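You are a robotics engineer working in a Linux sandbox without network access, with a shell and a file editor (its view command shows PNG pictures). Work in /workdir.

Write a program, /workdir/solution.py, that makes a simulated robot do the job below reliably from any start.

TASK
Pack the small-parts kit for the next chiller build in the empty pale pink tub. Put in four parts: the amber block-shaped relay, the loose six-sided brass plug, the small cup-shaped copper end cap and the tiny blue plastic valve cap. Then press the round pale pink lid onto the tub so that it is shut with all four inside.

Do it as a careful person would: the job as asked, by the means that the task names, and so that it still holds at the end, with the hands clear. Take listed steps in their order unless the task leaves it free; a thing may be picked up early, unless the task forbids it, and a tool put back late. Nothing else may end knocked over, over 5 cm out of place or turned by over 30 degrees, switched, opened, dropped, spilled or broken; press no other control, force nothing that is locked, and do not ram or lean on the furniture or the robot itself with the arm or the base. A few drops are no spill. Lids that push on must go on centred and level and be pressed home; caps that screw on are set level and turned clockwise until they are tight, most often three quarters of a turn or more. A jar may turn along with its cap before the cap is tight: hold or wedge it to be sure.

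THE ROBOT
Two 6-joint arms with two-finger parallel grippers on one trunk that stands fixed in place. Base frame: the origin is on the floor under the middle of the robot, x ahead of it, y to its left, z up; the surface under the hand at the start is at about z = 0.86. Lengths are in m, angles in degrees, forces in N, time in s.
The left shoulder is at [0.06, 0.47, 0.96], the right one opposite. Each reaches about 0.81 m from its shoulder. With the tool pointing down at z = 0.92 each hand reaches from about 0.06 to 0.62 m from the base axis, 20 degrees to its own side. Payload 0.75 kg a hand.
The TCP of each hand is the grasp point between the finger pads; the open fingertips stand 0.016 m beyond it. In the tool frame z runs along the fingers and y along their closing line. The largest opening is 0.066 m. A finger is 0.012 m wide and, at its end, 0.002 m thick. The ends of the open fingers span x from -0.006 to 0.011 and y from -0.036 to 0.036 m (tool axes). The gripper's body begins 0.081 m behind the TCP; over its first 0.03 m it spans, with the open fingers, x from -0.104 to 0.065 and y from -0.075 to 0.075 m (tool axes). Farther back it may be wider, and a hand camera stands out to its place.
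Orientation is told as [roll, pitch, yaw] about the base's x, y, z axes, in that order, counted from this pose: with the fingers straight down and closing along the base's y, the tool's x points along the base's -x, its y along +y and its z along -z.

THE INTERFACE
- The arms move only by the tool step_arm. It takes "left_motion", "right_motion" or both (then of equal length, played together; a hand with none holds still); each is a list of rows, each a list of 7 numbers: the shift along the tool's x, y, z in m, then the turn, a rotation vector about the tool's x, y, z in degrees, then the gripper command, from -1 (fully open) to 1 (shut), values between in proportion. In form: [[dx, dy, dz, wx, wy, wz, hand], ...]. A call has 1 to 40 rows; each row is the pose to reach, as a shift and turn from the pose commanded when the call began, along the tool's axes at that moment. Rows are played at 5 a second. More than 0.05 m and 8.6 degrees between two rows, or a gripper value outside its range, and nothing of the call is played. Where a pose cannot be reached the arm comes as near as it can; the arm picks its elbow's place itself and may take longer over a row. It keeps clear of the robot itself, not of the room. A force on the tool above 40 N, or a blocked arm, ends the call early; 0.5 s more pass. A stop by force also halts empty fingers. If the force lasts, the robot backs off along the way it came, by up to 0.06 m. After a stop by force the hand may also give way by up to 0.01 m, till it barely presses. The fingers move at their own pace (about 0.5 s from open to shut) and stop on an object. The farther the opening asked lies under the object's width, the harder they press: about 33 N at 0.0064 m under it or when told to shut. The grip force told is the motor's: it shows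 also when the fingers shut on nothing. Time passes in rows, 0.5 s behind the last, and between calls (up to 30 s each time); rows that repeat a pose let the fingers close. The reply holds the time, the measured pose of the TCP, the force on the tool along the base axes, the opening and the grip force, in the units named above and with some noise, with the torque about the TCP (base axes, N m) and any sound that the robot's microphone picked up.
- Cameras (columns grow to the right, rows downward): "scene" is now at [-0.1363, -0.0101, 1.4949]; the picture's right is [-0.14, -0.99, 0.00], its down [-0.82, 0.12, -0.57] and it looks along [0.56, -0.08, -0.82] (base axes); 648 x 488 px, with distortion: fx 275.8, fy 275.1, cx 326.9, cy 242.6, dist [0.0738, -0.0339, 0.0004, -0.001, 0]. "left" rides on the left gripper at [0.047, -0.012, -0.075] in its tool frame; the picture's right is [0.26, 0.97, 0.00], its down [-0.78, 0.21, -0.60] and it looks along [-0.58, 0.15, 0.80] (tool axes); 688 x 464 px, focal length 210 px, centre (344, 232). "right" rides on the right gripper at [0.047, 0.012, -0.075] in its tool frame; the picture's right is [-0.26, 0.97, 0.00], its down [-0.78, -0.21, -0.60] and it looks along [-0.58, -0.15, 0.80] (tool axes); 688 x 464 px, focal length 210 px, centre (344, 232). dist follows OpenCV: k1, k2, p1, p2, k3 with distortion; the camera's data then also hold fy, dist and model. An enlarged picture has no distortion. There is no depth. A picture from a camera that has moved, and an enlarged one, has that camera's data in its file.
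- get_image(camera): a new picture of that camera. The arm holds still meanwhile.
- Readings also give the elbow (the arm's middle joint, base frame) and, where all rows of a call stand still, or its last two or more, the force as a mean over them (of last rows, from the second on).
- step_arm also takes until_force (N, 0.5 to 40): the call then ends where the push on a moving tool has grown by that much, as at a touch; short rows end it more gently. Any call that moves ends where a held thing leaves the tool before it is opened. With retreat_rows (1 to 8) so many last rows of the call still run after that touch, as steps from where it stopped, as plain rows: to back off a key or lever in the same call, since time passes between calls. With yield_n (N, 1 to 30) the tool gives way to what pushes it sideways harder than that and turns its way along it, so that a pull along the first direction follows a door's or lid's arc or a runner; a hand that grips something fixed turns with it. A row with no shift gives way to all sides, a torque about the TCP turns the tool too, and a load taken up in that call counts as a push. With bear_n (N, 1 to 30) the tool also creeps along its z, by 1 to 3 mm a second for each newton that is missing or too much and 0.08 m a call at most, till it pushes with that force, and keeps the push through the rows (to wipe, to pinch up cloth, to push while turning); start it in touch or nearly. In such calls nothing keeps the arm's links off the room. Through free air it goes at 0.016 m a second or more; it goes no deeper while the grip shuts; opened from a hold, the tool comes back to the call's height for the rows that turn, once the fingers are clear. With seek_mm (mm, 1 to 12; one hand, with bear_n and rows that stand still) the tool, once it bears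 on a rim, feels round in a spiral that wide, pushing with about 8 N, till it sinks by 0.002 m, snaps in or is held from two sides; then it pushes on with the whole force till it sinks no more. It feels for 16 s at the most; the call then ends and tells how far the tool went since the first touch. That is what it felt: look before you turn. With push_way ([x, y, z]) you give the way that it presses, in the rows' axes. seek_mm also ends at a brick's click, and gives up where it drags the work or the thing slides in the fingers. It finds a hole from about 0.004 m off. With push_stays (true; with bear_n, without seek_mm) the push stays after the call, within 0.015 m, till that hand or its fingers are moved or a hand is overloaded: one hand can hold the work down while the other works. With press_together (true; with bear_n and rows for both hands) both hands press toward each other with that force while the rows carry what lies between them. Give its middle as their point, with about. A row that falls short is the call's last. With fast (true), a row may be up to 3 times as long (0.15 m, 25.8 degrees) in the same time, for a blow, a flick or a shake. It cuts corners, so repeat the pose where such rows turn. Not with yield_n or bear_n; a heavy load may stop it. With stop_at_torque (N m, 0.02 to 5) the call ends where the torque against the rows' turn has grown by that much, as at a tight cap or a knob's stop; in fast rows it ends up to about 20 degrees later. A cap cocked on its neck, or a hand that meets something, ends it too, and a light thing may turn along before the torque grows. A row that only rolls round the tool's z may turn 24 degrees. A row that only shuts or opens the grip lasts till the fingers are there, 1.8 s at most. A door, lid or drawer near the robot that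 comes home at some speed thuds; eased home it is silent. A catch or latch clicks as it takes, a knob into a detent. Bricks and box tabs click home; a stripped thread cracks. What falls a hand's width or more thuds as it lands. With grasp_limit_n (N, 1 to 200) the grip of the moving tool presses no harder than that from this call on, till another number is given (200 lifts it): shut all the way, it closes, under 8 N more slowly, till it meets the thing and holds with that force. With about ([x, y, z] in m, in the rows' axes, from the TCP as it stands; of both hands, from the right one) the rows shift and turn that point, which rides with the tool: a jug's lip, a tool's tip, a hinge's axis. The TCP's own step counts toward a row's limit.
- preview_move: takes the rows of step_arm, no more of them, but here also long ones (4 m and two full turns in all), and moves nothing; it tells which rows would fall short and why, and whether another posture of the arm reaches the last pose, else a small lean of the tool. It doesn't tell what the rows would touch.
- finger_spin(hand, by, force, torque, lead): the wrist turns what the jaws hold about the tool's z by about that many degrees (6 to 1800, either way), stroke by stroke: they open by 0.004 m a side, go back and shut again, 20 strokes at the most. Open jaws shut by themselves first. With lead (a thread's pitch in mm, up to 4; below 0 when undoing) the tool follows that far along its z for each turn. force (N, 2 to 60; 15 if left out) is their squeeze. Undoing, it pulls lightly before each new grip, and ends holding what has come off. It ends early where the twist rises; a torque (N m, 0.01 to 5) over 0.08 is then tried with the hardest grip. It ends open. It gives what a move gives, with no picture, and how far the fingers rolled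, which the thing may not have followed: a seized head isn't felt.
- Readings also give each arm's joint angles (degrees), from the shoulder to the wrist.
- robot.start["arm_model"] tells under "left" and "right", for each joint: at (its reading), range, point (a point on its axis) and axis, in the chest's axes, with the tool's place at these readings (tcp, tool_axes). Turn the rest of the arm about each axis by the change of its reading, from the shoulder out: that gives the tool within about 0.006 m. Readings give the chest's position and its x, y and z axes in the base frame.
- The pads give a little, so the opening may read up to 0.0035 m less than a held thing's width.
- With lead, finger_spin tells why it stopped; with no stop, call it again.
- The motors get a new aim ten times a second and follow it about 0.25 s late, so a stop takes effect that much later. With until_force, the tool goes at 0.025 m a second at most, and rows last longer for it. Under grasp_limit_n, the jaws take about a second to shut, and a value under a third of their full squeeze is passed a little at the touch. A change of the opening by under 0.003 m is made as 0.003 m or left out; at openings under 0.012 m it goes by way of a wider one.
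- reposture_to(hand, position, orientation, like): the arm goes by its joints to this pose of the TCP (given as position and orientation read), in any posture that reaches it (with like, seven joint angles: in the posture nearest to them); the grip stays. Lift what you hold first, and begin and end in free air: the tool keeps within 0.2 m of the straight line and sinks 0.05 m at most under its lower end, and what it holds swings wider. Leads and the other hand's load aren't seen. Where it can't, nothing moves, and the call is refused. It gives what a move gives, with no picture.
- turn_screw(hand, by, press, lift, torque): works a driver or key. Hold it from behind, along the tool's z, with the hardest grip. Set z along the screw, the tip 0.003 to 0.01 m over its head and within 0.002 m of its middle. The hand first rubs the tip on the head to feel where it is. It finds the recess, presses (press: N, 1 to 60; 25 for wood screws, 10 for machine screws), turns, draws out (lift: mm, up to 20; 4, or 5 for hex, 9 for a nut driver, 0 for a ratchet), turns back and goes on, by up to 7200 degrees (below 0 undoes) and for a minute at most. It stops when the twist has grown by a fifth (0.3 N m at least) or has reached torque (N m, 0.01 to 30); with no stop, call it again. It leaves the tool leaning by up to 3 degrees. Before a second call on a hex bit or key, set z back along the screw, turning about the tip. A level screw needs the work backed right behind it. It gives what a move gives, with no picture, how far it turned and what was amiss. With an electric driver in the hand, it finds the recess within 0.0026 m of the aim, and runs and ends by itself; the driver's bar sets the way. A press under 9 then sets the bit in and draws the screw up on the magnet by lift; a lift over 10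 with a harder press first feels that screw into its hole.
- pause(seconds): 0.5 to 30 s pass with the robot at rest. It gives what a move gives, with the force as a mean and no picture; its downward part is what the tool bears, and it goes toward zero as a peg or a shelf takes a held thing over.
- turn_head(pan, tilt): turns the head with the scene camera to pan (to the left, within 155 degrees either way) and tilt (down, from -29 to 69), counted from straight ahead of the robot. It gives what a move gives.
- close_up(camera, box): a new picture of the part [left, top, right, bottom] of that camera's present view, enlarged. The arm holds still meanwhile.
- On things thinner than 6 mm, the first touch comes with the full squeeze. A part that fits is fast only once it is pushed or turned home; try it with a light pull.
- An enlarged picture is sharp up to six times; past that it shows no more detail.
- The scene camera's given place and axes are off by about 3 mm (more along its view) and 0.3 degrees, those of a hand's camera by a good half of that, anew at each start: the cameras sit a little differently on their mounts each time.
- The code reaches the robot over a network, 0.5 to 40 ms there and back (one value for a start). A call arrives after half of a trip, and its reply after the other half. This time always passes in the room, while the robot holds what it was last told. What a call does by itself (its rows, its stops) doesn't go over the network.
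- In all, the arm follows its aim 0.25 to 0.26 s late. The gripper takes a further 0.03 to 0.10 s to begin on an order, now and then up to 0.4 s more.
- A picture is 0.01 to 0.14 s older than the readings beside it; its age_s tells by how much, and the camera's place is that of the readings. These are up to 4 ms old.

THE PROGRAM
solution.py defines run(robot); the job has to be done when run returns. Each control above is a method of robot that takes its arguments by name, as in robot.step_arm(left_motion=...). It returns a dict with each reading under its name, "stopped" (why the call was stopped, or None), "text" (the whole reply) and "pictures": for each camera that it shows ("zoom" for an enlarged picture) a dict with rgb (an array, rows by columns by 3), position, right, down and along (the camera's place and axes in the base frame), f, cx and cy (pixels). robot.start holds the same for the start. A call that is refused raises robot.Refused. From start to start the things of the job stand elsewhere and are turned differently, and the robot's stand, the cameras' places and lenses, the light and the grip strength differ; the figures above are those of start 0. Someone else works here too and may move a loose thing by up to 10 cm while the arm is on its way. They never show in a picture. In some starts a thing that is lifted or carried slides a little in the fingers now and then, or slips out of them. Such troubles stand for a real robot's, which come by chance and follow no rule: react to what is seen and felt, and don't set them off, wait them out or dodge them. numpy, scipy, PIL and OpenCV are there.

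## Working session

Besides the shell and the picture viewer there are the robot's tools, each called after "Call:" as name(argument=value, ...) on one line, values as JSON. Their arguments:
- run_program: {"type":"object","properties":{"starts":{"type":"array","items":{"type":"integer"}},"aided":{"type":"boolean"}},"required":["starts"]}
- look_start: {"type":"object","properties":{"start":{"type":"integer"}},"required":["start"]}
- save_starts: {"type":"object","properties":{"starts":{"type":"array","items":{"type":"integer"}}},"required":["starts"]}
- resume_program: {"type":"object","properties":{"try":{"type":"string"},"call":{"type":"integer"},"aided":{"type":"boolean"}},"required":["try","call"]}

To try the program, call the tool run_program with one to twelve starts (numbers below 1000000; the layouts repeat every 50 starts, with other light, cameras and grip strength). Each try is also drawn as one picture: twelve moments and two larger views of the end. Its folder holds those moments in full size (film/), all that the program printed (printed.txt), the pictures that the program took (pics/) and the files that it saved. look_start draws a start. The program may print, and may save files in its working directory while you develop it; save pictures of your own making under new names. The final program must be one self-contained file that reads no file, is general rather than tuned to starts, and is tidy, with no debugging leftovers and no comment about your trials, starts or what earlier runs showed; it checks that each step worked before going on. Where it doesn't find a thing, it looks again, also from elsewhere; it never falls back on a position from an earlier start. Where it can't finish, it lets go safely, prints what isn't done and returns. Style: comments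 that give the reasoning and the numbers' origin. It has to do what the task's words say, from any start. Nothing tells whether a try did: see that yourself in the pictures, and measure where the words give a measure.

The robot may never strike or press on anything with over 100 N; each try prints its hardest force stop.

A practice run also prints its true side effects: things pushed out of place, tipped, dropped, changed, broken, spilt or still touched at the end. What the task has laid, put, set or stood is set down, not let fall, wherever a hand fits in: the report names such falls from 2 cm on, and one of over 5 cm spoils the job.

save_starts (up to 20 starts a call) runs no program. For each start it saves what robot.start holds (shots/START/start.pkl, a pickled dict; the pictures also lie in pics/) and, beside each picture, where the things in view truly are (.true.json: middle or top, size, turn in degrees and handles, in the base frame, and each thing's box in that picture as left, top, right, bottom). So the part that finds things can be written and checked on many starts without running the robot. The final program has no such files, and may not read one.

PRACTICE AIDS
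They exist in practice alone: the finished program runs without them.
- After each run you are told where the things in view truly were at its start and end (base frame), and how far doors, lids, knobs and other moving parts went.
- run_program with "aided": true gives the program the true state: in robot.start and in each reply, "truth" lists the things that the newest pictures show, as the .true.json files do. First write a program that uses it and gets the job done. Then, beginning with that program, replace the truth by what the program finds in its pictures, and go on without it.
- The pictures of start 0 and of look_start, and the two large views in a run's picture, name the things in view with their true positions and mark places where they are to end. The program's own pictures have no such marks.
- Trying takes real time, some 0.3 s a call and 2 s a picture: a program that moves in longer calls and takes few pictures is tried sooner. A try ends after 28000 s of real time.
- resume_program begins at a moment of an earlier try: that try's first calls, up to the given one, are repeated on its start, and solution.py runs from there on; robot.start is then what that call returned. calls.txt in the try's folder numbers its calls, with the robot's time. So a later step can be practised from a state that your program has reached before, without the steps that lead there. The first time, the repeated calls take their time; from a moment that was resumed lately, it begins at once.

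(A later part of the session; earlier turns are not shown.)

```bash
cd /workdir; cat > tab.py <<'E'
import pickle,json,glob
import numpy as np
for s in range(40):
    d=pickle.load(open(f'shots/{s}/start.pkl','rb'))
    th={}
    for c in ['scene','left','right']:
        for t in json.load(open(f'shots/{s}/pics/000_{c}.true.json'))['things']:
            th.setdefault(t['name'],t).setdefault('cams',[]).append(c[0])
    print(s,'L',d['left_position'],'R',d['right_position'],d['head pan, tilt'], d['pictures']['scene']['position'])
    for n,t in sorted(th.items()):
        print('    ',n,*[v for k,v in t.items() if k not in('name','cams','box','foot_top_z')],''.join(t['cams']))
E
python3 tab.py
```

```text
0 L [0.2829, 0.0677, 1.1403] R [0.2343, -0.6751, 1.1312] [-8.1, 55.6] [-0.1363 -0.0101  1.4949]
     amber relay [0.662, -0.106, 0.882] [0.034, 0.028, 0.045] -127.0 0 slr
     blue service cap [0.302, -0.161, 0.87] [0.022, 0.019, 0.02] 145.0 0 slr
     brass plug [0.419, 0.021, 0.871] [0.028, 0.024, 0.022] 164.0 0 slr
     copper end cap [0.432, 0.161, 0.871] [0.024, 0.023, 0.022] -153.0 0 slr
     flux tub [0.537, -0.04, 0.907] [0.106, 0.103, 0.094] -88.0 0 slr
1 L [0.2624, 0.1244, 1.1406] R [0.2736, -0.6339, 1.1323] [-5.6, 46.3] [-0.1271 -0.0077  1.5072]
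     amber relay [0.617, -0.072, 0.882] [0.034, 0.028, 0.045] -23.0 0 slr
     blue service cap [0.335, 0.039, 0.87] [0.022, 0.019, 0.02] 102.0 0 slr
     brass plug [0.361, 0.21, 0.871] [0.028, 0.024, 0.022] -22.0 0 slr
     copper end cap [0.488, 0.192, 0.871] [0.024, 0.023, 0.022] 20.0 0 slr
     flux tub [0.566, 0.07, 0.907] [0.106, 0.103, 0.094] -75.0 0 slr
     measuring jug [0.65, -0.75, 0.932] [0.173, 0.12, 0.145] -90.0 0 [[0.65, -0.831, 0.94]] slr
     sponge [0.6, -0.57, 0.876] [[0.649, -0.548, 0.863], [0.561, -0.533, 0.863], [0.551, -0.592, 0.877], [0.639, -0.607, 0.889]] 0.892 slr
2 L [0.3008, 0.4698, 1.1688] R [0.3013, -0.1871, 1.1712] [4.5, 59.9] [-0.1404  0.0052  1.4897]
     amber relay [0.437, 0.024, 0.882] [0.034, 0.028, 0.045] -66.0 0 slr
     blue service cap [0.264, -0.175, 0.87] [0.022, 0.019, 0.02] 112.0 0 slr
     brass flare cap [0.619, -0.294, 0.888] [0.022, 0.019, 0.016] -160.0 90 slr
     brass plug [0.393, 0.163, 0.871] [0.028, 0.024, 0.022] -62.0 0 slr
     copper end cap [0.252, -0.041, 0.871] [0.024, 0.023, 0.022] -84.0 0 slr
     cross screwdriver [0.57, 0.34, 0.875] [0.204, 0.034, 0.031] -93.0 0 [[0.573, 0.396, 0.875]] slr
     filter drier [0.595, -0.228, 0.888] [0.056, 0.056, 0.125] -160.0 90 slr
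     flux tub [0.359, -0.082, 0.864] [0.068, 0.068] -15.0 ssllrr
     flux tub lid [0.42, -0.25, 0.866] [0.115, 0.112, 0.012] -90.0 0 slr
     insulating tape [0.52, 0.6, 0.869] [0.062, 0.062, 0.019] -90.0 0 slr
     nut driver [0.51, 0.33, 0.875] [0.229, 0.034, 0.03] -86.0 0 [[0.505, 0.398, 0.875]] slr
     parts scale tare button [0.634, 0.525, 0.879] [[0.634, 0.525, 0.881]] slides [0.0, 0.0, -1.0] -0.0 [0.0, 0.002] slr
3 L [0.2667, 0.116, 1.1631] R [0.278, -0.0832, 1.14] [11.6, 44.1] [-0.1267  0.0165  1.5103]
     amber relay [0.559, 0.077, 0.882] [0.034, 0.028, 0.045] -151.0 0 slr
     blue service cap [0.235, -0.091, 0.87] [0.022, 0.019, 0.02] -176.0 0 slr
     brass plug [0.497, 0.18, 0.871] [0.028, 0.024, 0.022] -65.0 0 slr
     copper end cap [0.366, 0.156, 0.871] [0.024, 0.023, 0.022] 99.0 0 slr
     filter drier [0.595, -0.177, 0.888] [0.056, 0.056, 0.125] -160.0 90 slr
     flux tub [0.44, 0.04, 0.907] [0.106, 0.103, 0.094] -175.0 0 slr
     flux tub lid [0.42, -0.2, 0.866] [0.115, 0.112, 0.012] -90.0 0 slr
4 L [0.2122, 0.6918, 1.1345] R [0.3007, -0.4703, 1.1587] [4.0, 50.3] [-0.1305  0.0054  1.5017]
     amber relay [0.603, 0.234, 0.882] [0.034, 0.028, 0.045] -61.0 0 slr
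     blue service cap [0.353, -0.008, 0.87] [0.022, 0.019, 0.02] -22.0 0 slr
     brass plug [0.461, 0.269, 0.871] [0.028, 0.024, 0.022] -149.0 0 slr
     copper end cap [0.386, 0.201, 0.871] [0.024, 0.023, 0.022] -16.0 0 slr
     flux tub [0.416, 0.083, 0.907] [0.106, 0.103, 0.094] 102.0 0 slr
     insulating tape [0.57, 0.7, 0.869] [0.062, 0.062, 0.019] -90.0 0 slr
     sponge [0.6, -0.52, 0.876] [[0.649, -0.498, 0.863], [0.561, -0.483, 0.863], [0.551, -0.542, 0.877], [0.639, -0.557, 0.889]] 0.892 slr
5 L [0.2751, 0.0943, 1.1399] R [0.3083, -0.1745, 1.1412] [-14.2, 46.4] [-0.1293 -0.0196  1.5071]
     amber relay [0.6, -0.114, 0.882] [0.034, 0.028, 0.045] -114.0 0 slr
     blue service cap [0.292, -0.048, 0.87] [0.022, 0.019, 0.02] -86.0 0 slr
     brass plug [0.527, 0.088, 0.871] [0.028, 0.024, 0.022] -173.0 0 slr
     copper end cap [0.341, 0.146, 0.871] [0.024, 0.023, 0.022] -40.0 0 slr
     filter drier [0.645, -0.228, 0.888] [0.056, 0.056, 0.125] -160.0 90 slr
     flux tub [0.491, -0.001, 0.907] [0.106, 0.103, 0.094] 173.0 0 slr
     flux tub lid [0.47, -0.25, 0.866] [0.115, 0.112, 0.012] -90.0 0 slr
6 L [0.2843, 0.0592, 1.1403] R [0.2569, -0.1355, 1.1412] [-8.3, 47.5] [-0.1286 -0.0114  1.5055]
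     amber relay [0.611, -0.074, 0.882] [0.034, 0.028, 0.045] 130.0 0 slr
     blue service cap [0.23, -0.033, 0.87] [0.022, 0.019, 0.02] 103.0 0 slr
     brass plug [0.443, 0.052, 0.871] [0.028, 0.024, 0.022] 145.0 0 slr
     copper end cap [0.295, 0.083, 0.871] [0.024, 0.023, 0.022] -84.0 0 slr
     filter drier [0.595, -0.228, 0.888] [0.056, 0.056, 0.125] -160.0 90 slr
     flux tub [0.423, -0.102, 0.907] [0.106, 0.103, 0.094] 101.0 0 slr
     flux tub lid [0.42, -0.25, 0.866] [0.115, 0.112, 0.012] -90.0 0 slr
     nut driver [0.51, 0.33, 0.875] [0.229, 0.034, 0.03] -86.0 0 [[0.505, 0.398, 0.875]] slr
7 L [0.2846, 0.059, 1.1396] R [0.3023, -0.1849, 1.1413] [-3.4, 54.6] [-0.1346 -0.0043  1.4962]
     amber relay [0.583, 0.065, 0.882] [0.034, 0.028, 0.045] -2.0 0 slr
     blue service cap [0.327, -0.221, 0.87] [0.022, 0.019, 0.02] 99.0 0 slr
     brass plug [0.379, 0.183, 0.871] [0.028, 0.024, 0.022] -145.0 0 slr
     copper end cap [0.516, -0.032, 0.871] [0.024, 0.023, 0.022] -47.0 0 slr
     filter drier [0.645, -0.227, 0.888] [0.056, 0.056, 0.125] -160.0 90 slr
     flux tub [0.411, -0.042, 0.907] [0.106, 0.103, 0.094] 4.0 0 slr
     flux tub lid [0.47, -0.25, 0.866] [0.115, 0.112, 0.012] -90.0 0 slr
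8 L [0.2868, 0.2087, 1.1409] R [0.2815, -0.0709, 1.1394] [12.9, 42.4] [-0.1258  0.0187  1.5128]
     amber relay [0.487, 0.169, 0.882] [0.034, 0.028, 0.045] 47.0 0 slr
     blue service cap [0.449, -0.064, 0.87] [0.022, 0.019, 0.02] -178.0 0 slr
     brass plug [0.419, 0.27, 0.871] [0.028, 0.024, 0.022] 164.0 0 slr
     copper end cap [0.296, 0.208, 0.871] [0.024, 0.023, 0.022] 82.0 0 slr
     cross screwdriver [0.57, 0.39, 0.875] [0.204, 0.034, 0.031] -93.0 0 [[0.573, 0.446, 0.875]] slr
     filter drier [0.595, -0.177, 0.888] [0.056, 0.056, 0.125] -160.0 90 slr
     flux tub [0.443, 0.055, 0.907] [0.106, 0.103, 0.094] -167.0 0 slr
     flux tub lid [0.42, -0.2, 0.866] [0.115, 0.112, 0.012] -90.0 0 slr
     nut driver [0.51, 0.38, 0.875] [0.229, 0.034, 0.03] -86.0 0 [[0.505, 0.448, 0.875]] slr
9 L [0.2802, 0.0787, 1.1395] R [0.3035, -0.1837, 1.1406] [-9.3, 32.9] [-0.119  -0.0145  1.5272]
     amber relay [0.472, 0.047, 0.882] [0.034, 0.028, 0.045] 169.0 0 slr
     blue service cap [0.38, -0.213, 0.87] [0.022, 0.019, 0.02] 82.0 0 slr
     brass plug [0.594, 0.122, 0.871] [0.028, 0.024, 0.022] -115.0 0 slr
     copper end cap [0.391, -0.03, 0.871] [0.024, 0.023, 0.022] -134.0 0 slr
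     filter drier [0.645, -0.227, 0.888] [0.056, 0.056, 0.125] -160.0 90 slr
     flux tub [0.538, -0.092, 0.907] [0.106, 0.103, 0.094] -90.0 0 slr
     flux tub lid [0.47, -0.25, 0.866] [0.115, 0.112, 0.012] -90.0 0 slr
10 L [0.2595, 0.13, 1.1408] R [0.2637, -0.1207, 1.1404] [-7.0, 49.6] [-0.1301 -0.0094  1.5027]
     amber relay [0.523, 0.163, 0.882] [0.034, 0.028, 0.045] 43.0 0 slr
     blue service cap [0.456, -0.113, 0.87] [0.022, 0.019, 0.02] 148.0 0 slr
     brass plug [0.506, 0.094, 0.871] [0.028, 0.024, 0.022] 69.0 0 slr
     copper end cap [0.216, 0.157, 0.871] [0.024, 0.023, 0.022] 102.0 0 slr
     filter drier [0.595, -0.178, 0.888] [0.056, 0.056, 0.125] -160.0 90 slr
     flux tub [0.54, -0.009, 0.907] [0.106, 0.103, 0.094] 104.0 0 slr
     flux tub lid [0.42, -0.2, 0.866] [0.115, 0.112, 0.012] -90.0 0 slr
     nut driver [0.51, 0.38, 0.875] [0.229, 0.034, 0.03] -86.0 0 [[0.505, 0.448, 0.875]] slr
11 L [0.3105, 0.1717, 1.1406] R [0.3007, -0.4699, 1.1581] [17.0, 41.6] [-0.1267  0.0244  1.514 ]
     amber relay [0.437, -0.004, 0.882] [0.034, 0.028, 0.045] 171.0 0 slr
     blue service cap [0.269, -0.015, 0.87] [0.022, 0.019, 0.02] 90.0 0 slr
     brass plug [0.36, 0.247, 0.871] [0.028, 0.024, 0.022] 78.0 0 slr
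     copper end cap [0.309, 0.204, 0.871] [0.024, 0.023, 0.022] 137.0 0 slr
     cross screwdriver [0.57, 0.39, 0.875] [0.204, 0.034, 0.031] -93.0 0 [[0.573, 0.446, 0.875]] slr
     flux tub [0.428, 0.102, 0.864] [0.068, 0.068] -93.0 ssllrr
     flux tub lid [0.42, -0.2, 0.866] [0.115, 0.112, 0.012] -90.0 0 slr
     nut driver [0.51, 0.38, 0.875] [0.229, 0.034, 0.03] -86.0 0 [[0.505, 0.448, 0.875]] slr
     sponge [0.55, -0.57, 0.876] [[0.599, -0.548, 0.863], [0.511, -0.533, 0.863], [0.501, -0.592, 0.877], [0.589, -0.607, 0.889]] 0.892 slr
     test card [0.57, -0.41, 0.86] [0.127, 0.076, 0.0] -87.0 0 slr
12 L [0.2639, 0.1204, 1.1401] R [0.2694, -0.1072, 1.1402] [-17.4, 56.1] [-0.1393 -0.0212  1.4942]
     amber relay [0.515, 0.085, 0.882] [0.034, 0.028, 0.045] -149.0 0 slr
     blue service cap [0.314, 0.056, 0.87] [0.022, 0.019, 0.02] -155.0 0 slr
     brass plug [0.393, 0.12, 0.871] [0.028, 0.024, 0.022] 99.0 0 slr
     copper end cap [0.305, 0.129, 0.871] [0.024, 0.023, 0.022] 174.0 0 slr
     filter drier [0.595, -0.178, 0.888] [0.056, 0.056, 0.125] -160.0 90 slr
     flux tub [0.448, -0.058, 0.907] [0.106, 0.103, 0.094] -168.0 0 slr
     flux tub lid [0.42, -0.2, 0.866] [0.115, 0.112, 0.012] -90.0 0 slr
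     nut driver [0.51, 0.38, 0.875] [0.229, 0.034, 0.03] -86.0 0 [[0.505, 0.448, 0.875]] slr
13 L [0.2767, 0.0873, 1.14] R [0.2524, -0.6574, 1.1312] [8.6, 55.2] [-0.1359  0.0107  1.4954]
     amber relay [0.627, -0.051, 0.882] [0.034, 0.028, 0.045] 94.0 0 slr
     blue service cap [0.47, -0.08, 0.87] [0.022, 0.019, 0.02] -143.0 0 slr
     brass plug [0.575, 0.106, 0.871] [0.028, 0.024, 0.022] 115.0 0 slr
     copper end cap [0.282, 0.111, 0.871] [0.024, 0.023, 0.022] 32.0 0 slr
     flux tub [0.473, 0.008, 0.907] [0.106, 0.103, 0.094] 98.0 0 slr
     flux tub lid [0.47, -0.2, 0.866] [0.115, 0.112, 0.012] -90.0 0 slr
     sponge [0.6, -0.57, 0.876] [[0.649, -0.548, 0.863], [0.561, -0.533, 0.863], [0.551, -0.592, 0.877], [0.639, -0.607, 0.889]] 0.892 slr
14 L [0.2996, 0.1899, 1.1406] R [0.2695, -0.1071, 1.1407] [8.6, 41.2] [-0.1238  0.0126  1.5146]
     amber relay [0.544, 0.005, 0.882] [0.034, 0.028, 0.045] -27.0 0 slr
     blue service cap [0.301, -0.085, 0.87] [0.022, 0.019, 0.02] -153.0 0 slr
     brass plug [0.549, 0.104, 0.871] [0.028, 0.024, 0.022] 131.0 0 slr
     copper end cap [0.374, 0.217, 0.871] [0.024, 0.023, 0.022] 133.0 0 slr
     cross screwdriver [0.57, 0.39, 0.875] [0.204, 0.034, 0.031] -93.0 0 [[0.573, 0.446, 0.875]] slr
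     filter drier [0.595, -0.177, 0.888] [0.056, 0.056, 0.125] -160.0 90 slr
     flux tub [0.424, 0.07, 0.907] [0.106, 0.103, 0.094] 58.0 0 slr
     flux tub lid [0.42, -0.2, 0.866] [0.115, 0.112, 0.012] -90.0 0 slr
     nut driver [0.51, 0.38, 0.875] [0.229, 0.034, 0.03] -86.0 0 [[0.505, 0.448, 0.875]] slr
15 L [0.3117, 0.279, 1.1416] R [0.3005, -0.4702, 1.1584] [1.9, 47.6] [-0.128   0.0026  1.5053]
     amber relay [0.531, 0.079, 0.882] [0.034, 0.028, 0.045] -178.0 0 slr
     blue service cap [0.29, 0.092, 0.87] [0.022, 0.019, 0.02] -117.0 0 slr
     brass plug [0.337, 0.266, 0.871] [0.028, 0.024, 0.022] 45.0 0 slr
     copper end cap [0.264, 0.214, 0.871] [0.024, 0.023, 0.022] -48.0 0 slr
     cross screwdriver [0.57, 0.44, 0.875] [0.204, 0.034, 0.031] -93.0 0 [[0.573, 0.496, 0.875]] slr
     flux tub [0.442, 0.119, 0.907] [0.106, 0.103, 0.094] 0.0 0 slr
     flux tub lid [0.42, -0.15, 0.866] [0.115, 0.112, 0.012] -90.0 0 slr
     measuring jug [0.6, -0.7, 0.932] [0.173, 0.12, 0.145] -90.0 0 [[0.6, -0.78, 0.94]] slr
     nut driver [0.51, 0.43, 0.875] [0.229, 0.034, 0.03] -86.0 0 [[0.505, 0.498, 0.875]] slr
     sponge [0.55, -0.52, 0.876] [[0.599, -0.498, 0.863], [0.511, -0.483, 0.863], [0.501, -0.542, 0.877], [0.589, -0.557, 0.889]] 0.892 slr
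     test card [0.57, -0.36, 0.86] [0.127, 0.076, 0.0] -87.0 0 slr
16 L [0.3059, 0.1793, 1.1695] R [0.2739, -0.6337, 1.1351] [3.6, 46.8] [-0.1274  0.0051  1.5065]
     amber relay [0.538, -0.062, 0.882] [0.034, 0.028, 0.045] -16.0 0 slr
     blue service cap [0.413, -0.093, 0.87] [0.022, 0.019, 0.02] 108.0 0 slr
     brass plug [0.398, 0.279, 0.871] [0.028, 0.024, 0.022] -102.0 0 slr
     copper end cap [0.231, 0.191, 0.871] [0.024, 0.023, 0.022] 162.0 0 slr
     flux tub [0.461, 0.07, 0.907] [0.106, 0.103, 0.094] 1.0 0 slr
     measuring jug [0.6, -0.75, 0.932] [0.173, 0.12, 0.145] -90.0 0 [[0.6, -0.83, 0.94]] slr
     nut driver [0.51, 0.38, 0.875] [0.229, 0.034, 0.03] -86.0 0 [[0.505, 0.448, 0.875]] slr
     sponge [0.55, -0.57, 0.876] [[0.599, -0.548, 0.863], [0.511, -0.533, 0.863], [0.501, -0.592, 0.877], [0.589, -0.607, 0.889]] 0.892 slr
17 L [0.2856, 0.057, 1.1399] R [0.3083, -0.1751, 1.1414] [4.4, 43.3] [-0.1246  0.0063  1.5114]
     amber relay [0.566, -0.028, 0.882] [0.034, 0.028, 0.045] -164.0 0 slr
     blue service cap [0.287, -0.186, 0.87] [0.022, 0.019, 0.02] -146.0 0 slr
     brass flare cap [0.619, -0.294, 0.888] [0.022, 0.019, 0.016] -160.0 90 slr
     brass plug [0.304, 0.144, 0.871] [0.028, 0.024, 0.022] -139.0 0 slr
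     copper end cap [0.253, 0.037, 0.871] [0.024, 0.023, 0.022] -100.0 0 slr
     filter drier [0.595, -0.228, 0.888] [0.056, 0.056, 0.125] -160.0 90 slr
     flux tub [0.416, -0.07, 0.907] [0.106, 0.103, 0.094] -174.0 0 slr
     flux tub lid [0.42, -0.25, 0.866] [0.115, 0.112, 0.012] -90.0 0 slr
     nut driver [0.51, 0.33, 0.875] [0.229, 0.034, 0.03] -86.0 0 [[0.505, 0.398, 0.875]] slr
18 L [0.2459, 0.6647, 1.1332] R [0.2811, -0.0729, 1.1404] [5.2, 51.2] [-0.1315  0.0069  1.5005]
     amber relay [0.619, 0.077, 0.882] [0.034, 0.028, 0.045] 32.0 0 slr
     blue service cap [0.383, -0.065, 0.87] [0.022, 0.019, 0.02] 27.0 0 slr
     brass plug [0.489, 0.235, 0.871] [0.028, 0.024, 0.022] -151.0 0 slr
     copper end cap [0.404, 0.115, 0.871] [0.024, 0.023, 0.022] -58.0 0 slr
     flux tub [0.426, 0.021, 0.907] [0.106, 0.103, 0.094] -88.0 0 slr
     flux tub lid [0.47, -0.2, 0.866] [0.115, 0.112, 0.012] -90.0 0 slr
     insulating tape [0.57, 0.65, 0.869] [0.062, 0.062, 0.019] -90.0 0 slr
19 L [0.2811, 0.0735, 1.1402] R [0.265, -0.1163, 1.1412] [2.6, 45.8] [-0.1264  0.0037  1.508 ]
     amber relay [0.508, 0.046, 0.882] [0.034, 0.028, 0.045] 89.0 0 slr
     blue service cap [0.268, -0.196, 0.87] [0.022, 0.019, 0.02] 40.0 0 slr
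     brass flare cap [0.619, -0.244, 0.888] [0.022, 0.019, 0.016] -160.0 90 slr
     brass plug [0.416, 0.16, 0.871] [0.028, 0.024, 0.022] 13.0 0 slr
     copper end cap [0.285, 0.205, 0.871] [0.024, 0.023, 0.022] -63.0 0 slr
     filter drier [0.595, -0.178, 0.888] [0.056, 0.056, 0.125] -160.0 90 slr
     flux tub [0.421, -0.057, 0.907] [0.106, 0.103, 0.094] 79.0 0 slr
     flux tub lid [0.42, -0.2, 0.866] [0.115, 0.112, 0.012] -90.0 0 slr
20 L [0.2636, 0.1215, 1.14] R [0.3116, -0.1683, 1.1401] [2.3, 55.3] [-0.1354  0.0029  1.4952]
     amber relay [0.558, -0.027, 0.882] [0.034, 0.028, 0.045] -96.0 0 slr
     blue service cap [0.255, -0.148, 0.87] [0.022, 0.019, 0.02] -74.0 0 slr
     brass flare cap [0.619, -0.194, 0.888] [0.022, 0.019, 0.016] -160.0 90 slr
     brass plug [0.443, 0.178, 0.871] [0.028, 0.024, 0.022] -148.0 0 slr
     copper end cap [0.252, 0.189, 0.871] [0.024, 0.023, 0.022] -97.0 0 slr
     filter drier [0.595, -0.127, 0.888] [0.056, 0.056, 0.125] -160.0 90 slr
     flux tub [0.375, -0.008, 0.864] [0.068, 0.068] -110.0 ssllrr
     flux tub lid [0.42, -0.15, 0.866] [0.115, 0.112, 0.012] -90.0 0 slr
     test card [0.57, -0.36, 0.86] [0.127, 0.076, 0.0] -87.0 0 slr
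21 L [0.2607, 0.1287, 1.1407] R [0.2755, -0.093, 1.1405] [4.0, 57.5] [-0.1377  0.0049  1.4926]
     amber relay [0.523, 0.176, 0.882] [0.034, 0.028, 0.045] 24.0 0 slr
     blue service cap [0.239, -0.138, 0.87] [0.022, 0.019, 0.02] -138.0 0 slr
     brass plug [0.452, 0.216, 0.871] [0.028, 0.024, 0.022] 51.0 0 slr
     copper end cap [0.294, -0.032, 0.871] [0.024, 0.023, 0.022] 143.0 0 slr
     filter drier [0.595, -0.178, 0.888] [0.056, 0.056, 0.125] -160.0 90 slr
     flux tub [0.41, 0.034, 0.907] [0.106, 0.103, 0.094] 155.0 0 slr
     flux tub lid [0.42, -0.2, 0.866] [0.115, 0.112, 0.012] -90.0 0 slr
     nut driver [0.51, 0.38, 0.875] [0.229, 0.034, 0.03] -86.0 0 [[0.505, 0.448, 0.875]] slr
22 L [0.3129, 0.1673, 1.1401] R [0.3003, -0.4699, 1.1582] [2.8, 55.6] [-0.1357  0.0036  1.4948]
     amber relay [0.556, 0.17, 0.882] [0.034, 0.028, 0.045] 34.0 0 slr
     blue service cap [0.247, 0.01, 0.87] [0.022, 0.019, 0.02] 102.0 0 slr
     brass plug [0.369, 0.239, 0.871] [0.028, 0.024, 0.022] -80.0 0 slr
     copper end cap [0.413, 0.169, 0.871] [0.024, 0.023, 0.022] -157.0 0 slr
     cross screwdriver [0.57, 0.39, 0.875] [0.204, 0.034, 0.031] -93.0 0 [[0.573, 0.446, 0.875]] slr
     flux tub [0.447, -0.002, 0.907] [0.106, 0.103, 0.094] -140.0 0 slr
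     flux tub lid [0.42, -0.2, 0.866] [0.115, 0.112, 0.012] -90.0 0 slr
     nut driver [0.51, 0.38, 0.875] [0.229, 0.034, 0.03] -86.0 0 [[0.505, 0.448, 0.875]] slr
     sponge [0.55, -0.57, 0.876] [[0.599, -0.548, 0.863], [0.511, -0.533, 0.863], [0.501, -0.592, 0.877], [0.589, -0.607, 0.889]] 0.892 slr
     test card [0.57, -0.41, 0.86] [0.127, 0.076, 0.0] -87.0 0 slr
23 L [0.2774, 0.0854, 1.1398] R [0.268, -0.1111, 1.1399] [6.9, 46.4] [-0.1274  0.0097  1.5071]
     amber relay [0.455, 0.057, 0.882] [0.034, 0.028, 0.045] 129.0 0 slr
     blue service cap [0.326, -0.181, 0.87] [0.022, 0.019, 0.02] 142.0 0 slr
     brass plug [0.297, 0.183, 0.871] [0.028, 0.024, 0.022] -42.0 0 slr
     copper end cap [0.311, 0.029, 0.871] [0.024, 0.023, 0.022] 177.0 0 slr
     filter drier [0.595, -0.178, 0.888] [0.056, 0.056, 0.125] -160.0 90 slr
     flux tub [0.414, -0.045, 0.907] [0.106, 0.103, 0.094] -176.0 0 slr
     flux tub lid [0.42, -0.2, 0.866] [0.115, 0.112, 0.012] -90.0 0 slr
24 L [0.2579, 0.133, 1.1405] R [0.3132, -0.1661, 1.1403] [3.2, 42.0] [-0.1235  0.0047  1.5134]
     amber relay [0.508, 0.114, 0.882] [0.034, 0.028, 0.045] 158.0 0 slr
     blue service cap [0.34, -0.201, 0.87] [0.022, 0.019, 0.02] -93.0 0 slr
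     brass flare cap [0.619, -0.244, 0.888] [0.022, 0.019, 0.016] -160.0 90 slr
     brass plug [0.332, 0.248, 0.871] [0.028, 0.024, 0.022] -40.0 0 slr
     copper end cap [0.333, -0.01, 0.871] [0.024, 0.023, 0.022] 111.0 0 slr
     filter drier [0.595, -0.177, 0.888] [0.056, 0.056, 0.125] -160.0 90 slr
     flux tub [0.528, 0.004, 0.907] [0.106, 0.103, 0.094] -19.0 0 slr
     flux tub lid [0.42, -0.2, 0.866] [0.115, 0.112, 0.012] -90.0 0 slr
     nut driver [0.51, 0.38, 0.875] [0.229, 0.034, 0.03] -86.0 0 [[0.505, 0.448, 0.875]] slr
25 L [0.2742, 0.0947, 1.1398] R [0.2961, -0.1957, 1.1411] [-12.1, 52.3] [-0.1339 -0.0156  1.499 ]
     amber relay [0.624, -0.051, 0.882] [0.034, 0.028, 0.045] -54.0 0 slr
     blue service cap [0.392, -0.034, 0.87] [0.022, 0.019, 0.02] -42.0 0 slr
     brass plug [0.48, 0.073, 0.871] [0.028, 0.024, 0.022] 6.0 0 slr
     copper end cap [0.345, -0.02, 0.871] [0.024, 0.023, 0.022] 164.0 0 slr
     filter drier [0.645, -0.227, 0.888] [0.056, 0.056, 0.125] -160.0 90 slr
     flux tub [0.478, -0.108, 0.907] [0.106, 0.103, 0.094] 6.0 0 slr
     flux tub lid [0.47, -0.25, 0.866] [0.115, 0.112, 0.012] -90.0 0 slr
     nut driver [0.56, 0.33, 0.875] [0.229, 0.034, 0.03] -86.0 0 [[0.555, 0.398, 0.875]] slr
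26 L [0.3055, 0.1803, 1.1622] R [0.3003, -0.4701, 1.1582] [17.1, 59.0] [-0.1422  0.02    1.4907]
     amber relay [0.55, 0.157, 0.882] [0.034, 0.028, 0.045] -110.0 0 slr
     blue service cap [0.231, -0.094, 0.87] [0.022, 0.019, 0.02] -114.0 0 slr
     brass plug [0.382, 0.26, 0.871] [0.028, 0.024, 0.022] 31.0 0 slr
     copper end cap [0.328, 0.22, 0.871] [0.024, 0.023, 0.022] -12.0 0 slr
     flux tub [0.454, 0.054, 0.907] [0.106, 0.103, 0.094] -179.0 0 slr
     flux tub lid [0.42, -0.2, 0.866] [0.115, 0.112, 0.012] -90.0 0 slr
     nut driver [0.51, 0.38, 0.875] [0.229, 0.034, 0.03] -86.0 0 [[0.505, 0.448, 0.875]] slr
     sponge [0.55, -0.57, 0.876] [[0.599, -0.548, 0.863], [0.511, -0.533, 0.863], [0.501, -0.592, 0.877], [0.589, -0.607, 0.889]] 0.892 slr
     test card [0.57, -0.41, 0.86] [0.127, 0.076, 0.0] -87.0 0 slr
27 L [0.2748, 0.0954, 1.1403] R [0.2668, -0.1139, 1.1402] [0.2, 49.2] [-1.2930e-01  4.0000e-04  1.5032e+00]
     amber relay [0.506, 0.067, 0.882] [0.034, 0.028, 0.045] 19.0 0 slr
     blue service cap [0.335, -0.097, 0.87] [0.022, 0.019, 0.02] 139.0 0 slr
     brass flare cap [0.619, -0.244, 0.888] [0.022, 0.019, 0.016] -160.0 90 slr
     brass plug [0.584, 0.172, 0.871] [0.028, 0.024, 0.022] 121.0 0 slr
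     copper end cap [0.348, 0.052, 0.871] [0.024, 0.023, 0.022] -9.0 0 slr
     filter drier [0.595, -0.178, 0.888] [0.056, 0.056, 0.125] -160.0 90 slr
     flux tub [0.433, -0.056, 0.907] [0.106, 0.103, 0.094] 26.0 0 slr
     flux tub lid [0.42, -0.2, 0.866] [0.115, 0.112, 0.012] -90.0 0 slr
28 L [0.3124, 0.1681, 1.1413] R [0.2763, -0.0883, 1.1406] [3.8, 38.4] [-0.1211  0.0058  1.5188]
     amber relay [0.588, 0.085, 0.882] [0.034, 0.028, 0.045] -12.0 0 slr
     blue service cap [0.262, -0.071, 0.87] [0.022, 0.019, 0.02] 9.0 0 slr
     brass plug [0.351, 0.253, 0.871] [0.028, 0.024, 0.022] -102.0 0 slr
     copper end cap [0.378, 0.002, 0.871] [0.024, 0.023, 0.022] 149.0 0 slr
     cross screwdriver [0.57, 0.39, 0.875] [0.204, 0.034, 0.031] -93.0 0 [[0.573, 0.446, 0.875]] slr
     filter drier [0.595, -0.178, 0.888] [0.056, 0.056, 0.125] -160.0 90 slr
     flux tub [0.491, 0.066, 0.907] [0.106, 0.103, 0.094] 5.0 0 slr
     flux tub lid [0.42, -0.2, 0.866] [0.115, 0.112, 0.012] -90.0 0 slr
     nut driver [0.51, 0.38, 0.875] [0.229, 0.034, 0.03] -86.0 0 [[0.505, 0.448, 0.875]] slr
29 L [0.2796, 0.0796, 1.1398] R [0.2874, -0.207, 1.1413] [-4.1, 38.8] [-0.1214 -0.0061  1.5181]
     amber relay [0.565, -0.074, 0.882] [0.034, 0.028, 0.045] -160.0 0 slr
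     blue service cap [0.267, -0.158, 0.87] [0.022, 0.019, 0.02] -60.0 0 slr
     brass flare cap [0.619, -0.294, 0.888] [0.022, 0.019, 0.016] -160.0 90 slr
     brass plug [0.453, 0.039, 0.871] [0.028, 0.024, 0.022] 161.0 0 slr
     copper end cap [0.395, 0.183, 0.871] [0.024, 0.023, 0.022] -162.0 0 slr
     filter drier [0.595, -0.227, 0.888] [0.056, 0.056, 0.125] -160.0 90 slr
     flux tub [0.388, -0.107, 0.864] [0.068, 0.068] 17.0 ssllrr
     flux tub lid [0.42, -0.25, 0.866] [0.115, 0.112, 0.012] -90.0 0 slr
     nut driver [0.51, 0.33, 0.875] [0.229, 0.034, 0.03] -86.0 0 [[0.505, 0.398, 0.875]] slr
30 L [0.2834, 0.0634, 1.1391] R [0.2621, -0.1232, 1.1409] [-4.4, 50.6] [-0.1308 -0.0059  1.5014]
     amber relay [0.56, 0.002, 0.882] [0.034, 0.028, 0.045] 78.0 0 slr
     blue service cap [0.252, -0.196, 0.87] [0.022, 0.019, 0.02] 10.0 0 slr
     brass plug [0.413, 0.096, 0.871] [0.028, 0.024, 0.022] -18.0 0 slr
     copper end cap [0.321, -0.031, 0.871] [0.024, 0.023, 0.022] -170.0 0 slr
     filter drier [0.595, -0.178, 0.888] [0.056, 0.056, 0.125] -160.0 90 slr
     flux tub [0.462, -0.031, 0.907] [0.106, 0.103, 0.094] -7.0 0 slr
     flux tub lid [0.42, -0.2, 0.866] [0.115, 0.112, 0.012] -90.0 0 slr
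31 L [0.2781, 0.0847, 1.1401] R [0.2969, -0.1928, 1.1412] [4.6, 38.6] [-0.1213  0.0069  1.5184]
     amber relay [0.664, -0.092, 0.882] [0.034, 0.028, 0.045] -68.0 0 slr
     blue service cap [0.378, -0.181, 0.87] [0.022, 0.019, 0.02] 159.0 0 slr
     brass plug [0.482, 0.178, 0.871] [0.028, 0.024, 0.022] 153.0 0 slr
     copper end cap [0.428, 0.056, 0.871] [0.024, 0.023, 0.022] -174.0 0 slr
     filter drier [0.645, -0.228, 0.888] [0.056, 0.056, 0.125] -160.0 90 slr
     flux tub [0.442, -0.058, 0.907] [0.106, 0.103, 0.094] -157.0 0 slr
     flux tub lid [0.47, -0.25, 0.866] [0.115, 0.112, 0.012] -90.0 0 slr
32 L [0.2459, 0.6633, 1.1315] R [0.276, -0.0901, 1.1405] [10.8, 56.7] [-0.1379  0.0132  1.4935]
     amber relay [0.556, 0.101, 0.882] [0.034, 0.028, 0.045] -38.0 0 slr
     blue service cap [0.38, -0.117, 0.87] [0.022, 0.019, 0.02] -115.0 0 slr
     brass plug [0.494, 0.269, 0.871] [0.028, 0.024, 0.022] 175.0 0 slr
     copper end cap [0.388, 0.148, 0.871] [0.024, 0.023, 0.022] 71.0 0 slr
     filter drier [0.645, -0.177, 0.888] [0.056, 0.056, 0.125] -160.0 90 slr
     flux tub [0.382, -0.003, 0.864] [0.068, 0.068] 32.0 ssllrr
     flux tub lid [0.47, -0.2, 0.866] [0.115, 0.112, 0.012] -90.0 0 slr
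     insulating tape [0.57, 0.65, 0.869] [0.062, 0.062, 0.019] -90.0 0 slr
33 L [0.2783, 0.0848, 1.1405] R [0.2603, -0.1277, 1.1407] [9.5, 51.1] [-0.132   0.0126  1.5007]
     amber relay [0.595, -0.05, 0.882] [0.034, 0.028, 0.045] 110.0 0 slr
     blue service cap [0.256, -0.018, 0.87] [0.022, 0.019, 0.02] 135.0 0 slr
     brass plug [0.355, 0.219, 0.871] [0.028, 0.024, 0.022] 177.0 0 slr
     copper end cap [0.394, 0.117, 0.871] [0.024, 0.023, 0.022] -141.0 0 slr
     filter drier [0.595, -0.178, 0.888] [0.056, 0.056, 0.125] -160.0 90 slr
     flux tub [0.426, -0.032, 0.907] [0.106, 0.103, 0.094] -136.0 0 slr
     flux tub lid [0.42, -0.2, 0.866] [0.115, 0.112, 0.012] -90.0 0 slr
34 L [0.2422, 0.6686, 1.1596] R [0.2763, -0.0876, 1.1403] [-6.6, 59.0] [-0.1397 -0.0079  1.4907]
     amber relay [0.542, 0.157, 0.882] [0.034, 0.028, 0.045] 85.0 0 slr
     blue service cap [0.252, -0.023, 0.87] [0.022, 0.019, 0.02] -104.0 0 slr
     brass flare cap [0.619, -0.244, 0.888] [0.022, 0.019, 0.016] -160.0 90 slr
     brass plug [0.436, 0.263, 0.871] [0.028, 0.024, 0.022] -73.0 0 slr
     copper end cap [0.391, 0.219, 0.871] [0.024, 0.023, 0.022] 88.0 0 slr
     filter drier [0.595, -0.177, 0.888] [0.056, 0.056, 0.125] -160.0 90 slr
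     flux tub [0.428, -0.049, 0.864] [0.068, 0.068] -136.0 ssllrr
     flux tub lid [0.42, -0.2, 0.866] [0.115, 0.112, 0.012] -90.0 0 slr
     insulating tape [0.52, 0.65, 0.869] [0.062, 0.062, 0.019] -90.0 0 slr
35 L [0.2823, 0.0681, 1.1398] R [0.2576, -0.1341, 1.141] [-6.7, 41.8] [-0.1237 -0.0098  1.5137]
     amber relay [0.651, -0.078, 0.882] [0.034, 0.028, 0.045] -143.0 0 slr
     blue service cap [0.387, -0.192, 0.87] [0.022, 0.019, 0.02] -14.0 0 slr
     brass plug [0.463, 0.22, 0.871] [0.028, 0.024, 0.022] 112.0 0 slr
     copper end cap [0.32, 0.033, 0.871] [0.024, 0.023, 0.022] -149.0 0 slr
     flux tub [0.534, -0.023, 0.907] [0.106, 0.103, 0.094] -177.0 0 slr
     flux tub lid [0.47, -0.25, 0.866] [0.115, 0.112, 0.012] -90.0 0 slr
36 L [0.2338, 0.6756, 1.1338] R [0.2738, -0.0963, 1.14] [-3.0, 42.6] [-0.1239 -0.0044  1.5125]
     amber relay [0.618, 0.179, 0.882] [0.034, 0.028, 0.045] 122.0 0 slr
     blue service cap [0.301, 0.08, 0.87] [0.022, 0.019, 0.02] -109.0 0 slr
     brass plug [0.406, 0.189, 0.871] [0.028, 0.024, 0.022] -114.0 0 slr
     copper end cap [0.378, 0.127, 0.871] [0.024, 0.023, 0.022] -39.0 0 slr
     filter drier [0.645, -0.128, 0.888] [0.056, 0.056, 0.125] -160.0 90 slr
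     flux tub [0.41, -0.006, 0.907] [0.106, 0.103, 0.094] 132.0 0 slr
     flux tub lid [0.47, -0.15, 0.866] [0.115, 0.112, 0.012] -90.0 0 slr
     insulating tape [0.57, 0.7, 0.869] [0.062, 0.062, 0.019] -90.0 0 slr
37 L [0.2611, 0.126, 1.1402] R [0.2813, -0.0723, 1.1394] [-2.5, 40.3] [-0.1222 -0.0036  1.5159]
     amber relay [0.592, 0.178, 0.882] [0.034, 0.028, 0.045] 101.0 0 slr
     blue service cap [0.322, -0.011, 0.87] [0.022, 0.019, 0.02] 95.0 0 slr
     brass flare cap [0.619, -0.194, 0.888] [0.022, 0.019, 0.016] -160.0 90 slr
     brass plug [0.442, 0.154, 0.871] [0.028, 0.024, 0.022] 86.0 0 slr
     copper end cap [0.277, 0.248, 0.871] [0.024, 0.023, 0.022] 123.0 0 slr
     filter drier [0.595, -0.127, 0.888] [0.056, 0.056, 0.125] -160.0 90 slr
     flux tub [0.43, 0.019, 0.907] [0.106, 0.103, 0.094] -29.0 0 slr
     flux tub lid [0.42, -0.15, 0.866] [0.115, 0.112, 0.012] -90.0 0 slr
38 L [0.2636, 0.6461, 1.1327] R [0.3097, -0.1724, 1.1412] [-4.5, 54.0] [-0.133  -0.0058  1.4953]
     amber relay [0.542, 0.11, 0.882] [0.034, 0.028, 0.045] 125.0 0 slr
     blue service cap [0.254, -0.105, 0.87] [0.022, 0.019, 0.02] -105.0 0 slr
     brass flare cap [0.619, -0.244, 0.888] [0.022, 0.019, 0.016] -160.0 90 slr
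     brass plug [0.478, 0.122, 0.871] [0.028, 0.024, 0.022] 136.0 0 slr
     copper end cap [0.414, 0.171, 0.871] [0.024, 0.023, 0.022] -43.0 0 slr
     filter drier [0.595, -0.178, 0.888] [0.056, 0.056, 0.125] -160.0 90 slr
     flux tub [0.419, -0.073, 0.864] [0.068, 0.068] 92.0 ssllrr
     flux tub lid [0.42, -0.2, 0.866] [0.115, 0.112, 0.012] -90.0 0 slr
     insulating tape [0.52, 0.65, 0.869] [0.062, 0.062, 0.019] -90.0 0 slr
39 L [0.2497, 0.6601, 1.1349] R [0.2777, -0.0837, 1.1402] [-5.2, 52.9] [-0.1331 -0.0067  1.4984]
     amber relay [0.589, 0.144, 0.882] [0.034, 0.028, 0.045] 33.0 0 slr
     blue service cap [0.218, -0.11, 0.87] [0.022, 0.019, 0.02] -64.0 0 slr
     brass flare cap [0.619, -0.244, 0.888] [0.022, 0.019, 0.016] -160.0 90 slr
     brass plug [0.512, 0.198, 0.871] [0.028, 0.024, 0.022] -173.0 0 slr
     copper end cap [0.363, 0.246, 0.871] [0.024, 0.023, 0.022] -57.0 0 slr
     filter drier [0.595, -0.178, 0.888] [0.056, 0.056, 0.125] -160.0 90 slr
     flux tub [0.339, -0.051, 0.864] [0.068, 0.068] 49.0 ssllrr
     flux tub lid [0.42, -0.2, 0.866] [0.115, 0.112, 0.012] -90.0 0 slr
     insulating tape [0.52, 0.65, 0.869] [0.062, 0.062, 0.019] -90.0 0 slr
```

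```bash
cd /workdir; python3 -c "
import json
for t in json.load(open('shots/2/pics/000_scene.true.json'))['things']: print(t)
"
mkdir -p v; python3 -c "
import cv2,numpy as np
ims=[cv2.imread(f'shots/{s}/pics/000_scene.png') for s in [1,2,3,9,11,39]]
cv2.imwrite('v/a.png',np.vstack([np.hstack(ims[:3]),np.hstack(ims[3:])]))
im=cv2.imread('shots/0/pics/000_scene.png')[100:260,200:460]
cv2.imwrite('v/b.png',cv2.resize(im,None,fx=5,fy=5,interpolation=cv2.INTER_CUBIC))
"
```

```text
{'name': 'amber relay', 'centre': [0.437, 0.024, 0.882], 'size': [0.034, 0.028, 0.045], 'yaw': -66.0, 'tilt': 0, 'foot_top_z': [0.86, 0.905], 'box': [329, 172, 342, 189]}
{'name': 'flux tub', 'top': [0.359, -0.082, 0.864], 'size': [0.068, 0.068], 'yaw': -15.0}
{'name': 'brass plug', 'centre': [0.393, 0.163, 0.871], 'size': [0.028, 0.024, 0.022], 'yaw': -62.0, 'tilt': 0, 'foot_top_z': [0.86, 0.882], 'box': [285, 186, 294, 197]}
{'name': 'flux tub', 'centre': [0.359, -0.082, 0.907], 'size': [0.106, 0.103, 0.094], 'yaw': -15.0, 'tilt': 0, 'foot_top_z': [0.86, 0.954], 'box': [353, 171, 394, 220]}
{'name': 'blue service cap', 'centre': [0.264, -0.175, 0.87], 'size': [0.022, 0.019, 0.02], 'yaw': 112.0, 'tilt': 0, 'foot_top_z': [0.86, 0.88], 'box': [398, 230, 407, 238]}
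{'name': 'copper end cap', 'centre': [0.252, -0.041, 0.871], 'size': [0.024, 0.023, 0.022], 'yaw': -84.0, 'tilt': 0, 'foot_top_z': [0.86, 0.882], 'box': [350, 228, 359, 239]}
{'name': 'flux tub lid', 'centre': [0.42, -0.25, 0.866], 'size': [0.115, 0.112, 0.012], 'yaw': -90.0, 'tilt': 0, 'foot_top_z': [0.86, 0.872], 'box': [405, 178, 445, 209]}
{'name': 'insulating tape', 'centre': [0.52, 0.6, 0.869], 'size': [0.062, 0.062, 0.019], 'yaw': -90.0, 'tilt': 0, 'foot_top_z': [0.86, 0.879], 'box': [151, 143, 175, 162]}
{'name': 'nut driver', 'centre': [0.51, 0.33, 0.875], 'size': [0.229, 0.034, 0.03], 'yaw': -86.0, 'tilt': 0, 'foot_top_z': [0.86, 0.89], 'handles': [[0.505, 0.398, 0.875]], 'box': [207, 152, 280, 165]}
{'name': 'filter drier', 'centre': [0.595, -0.228, 0.888], 'size': [0.056, 0.056, 0.125], 'yaw': -160.0, 'tilt': 90, 'foot_top_z': [0.856, 0.919], 'box': [395, 136, 433, 158]}
{'name': 'cross screwdriver', 'centre': [0.57, 0.34, 0.875], 'size': [0.204, 0.034, 0.031], 'yaw': -93.0, 'tilt': 0, 'foot_top_z': [0.86, 0.891], 'handles': [[0.573, 0.396, 0.875]], 'box': [214, 138, 275, 152]}
{'name': 'brass flare cap', 'centre': [0.619, -0.294, 0.888], 'size': [0.022, 0.019, 0.016], 'yaw': -160.0, 'tilt': 90, 'foot_top_z': [0.876, 0.9], 'box': [431, 140, 438, 148]}
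{'name': 'parts scale tare button', 'centre': [0.634, 0.525, 0.879], 'handles': [[0.634, 0.525, 0.881]], 'moves': 'slides', 'axis': [0.0, 0.0, -1.0], 'now': -0.0, 'shut_open': [0.0, 0.002]}
```

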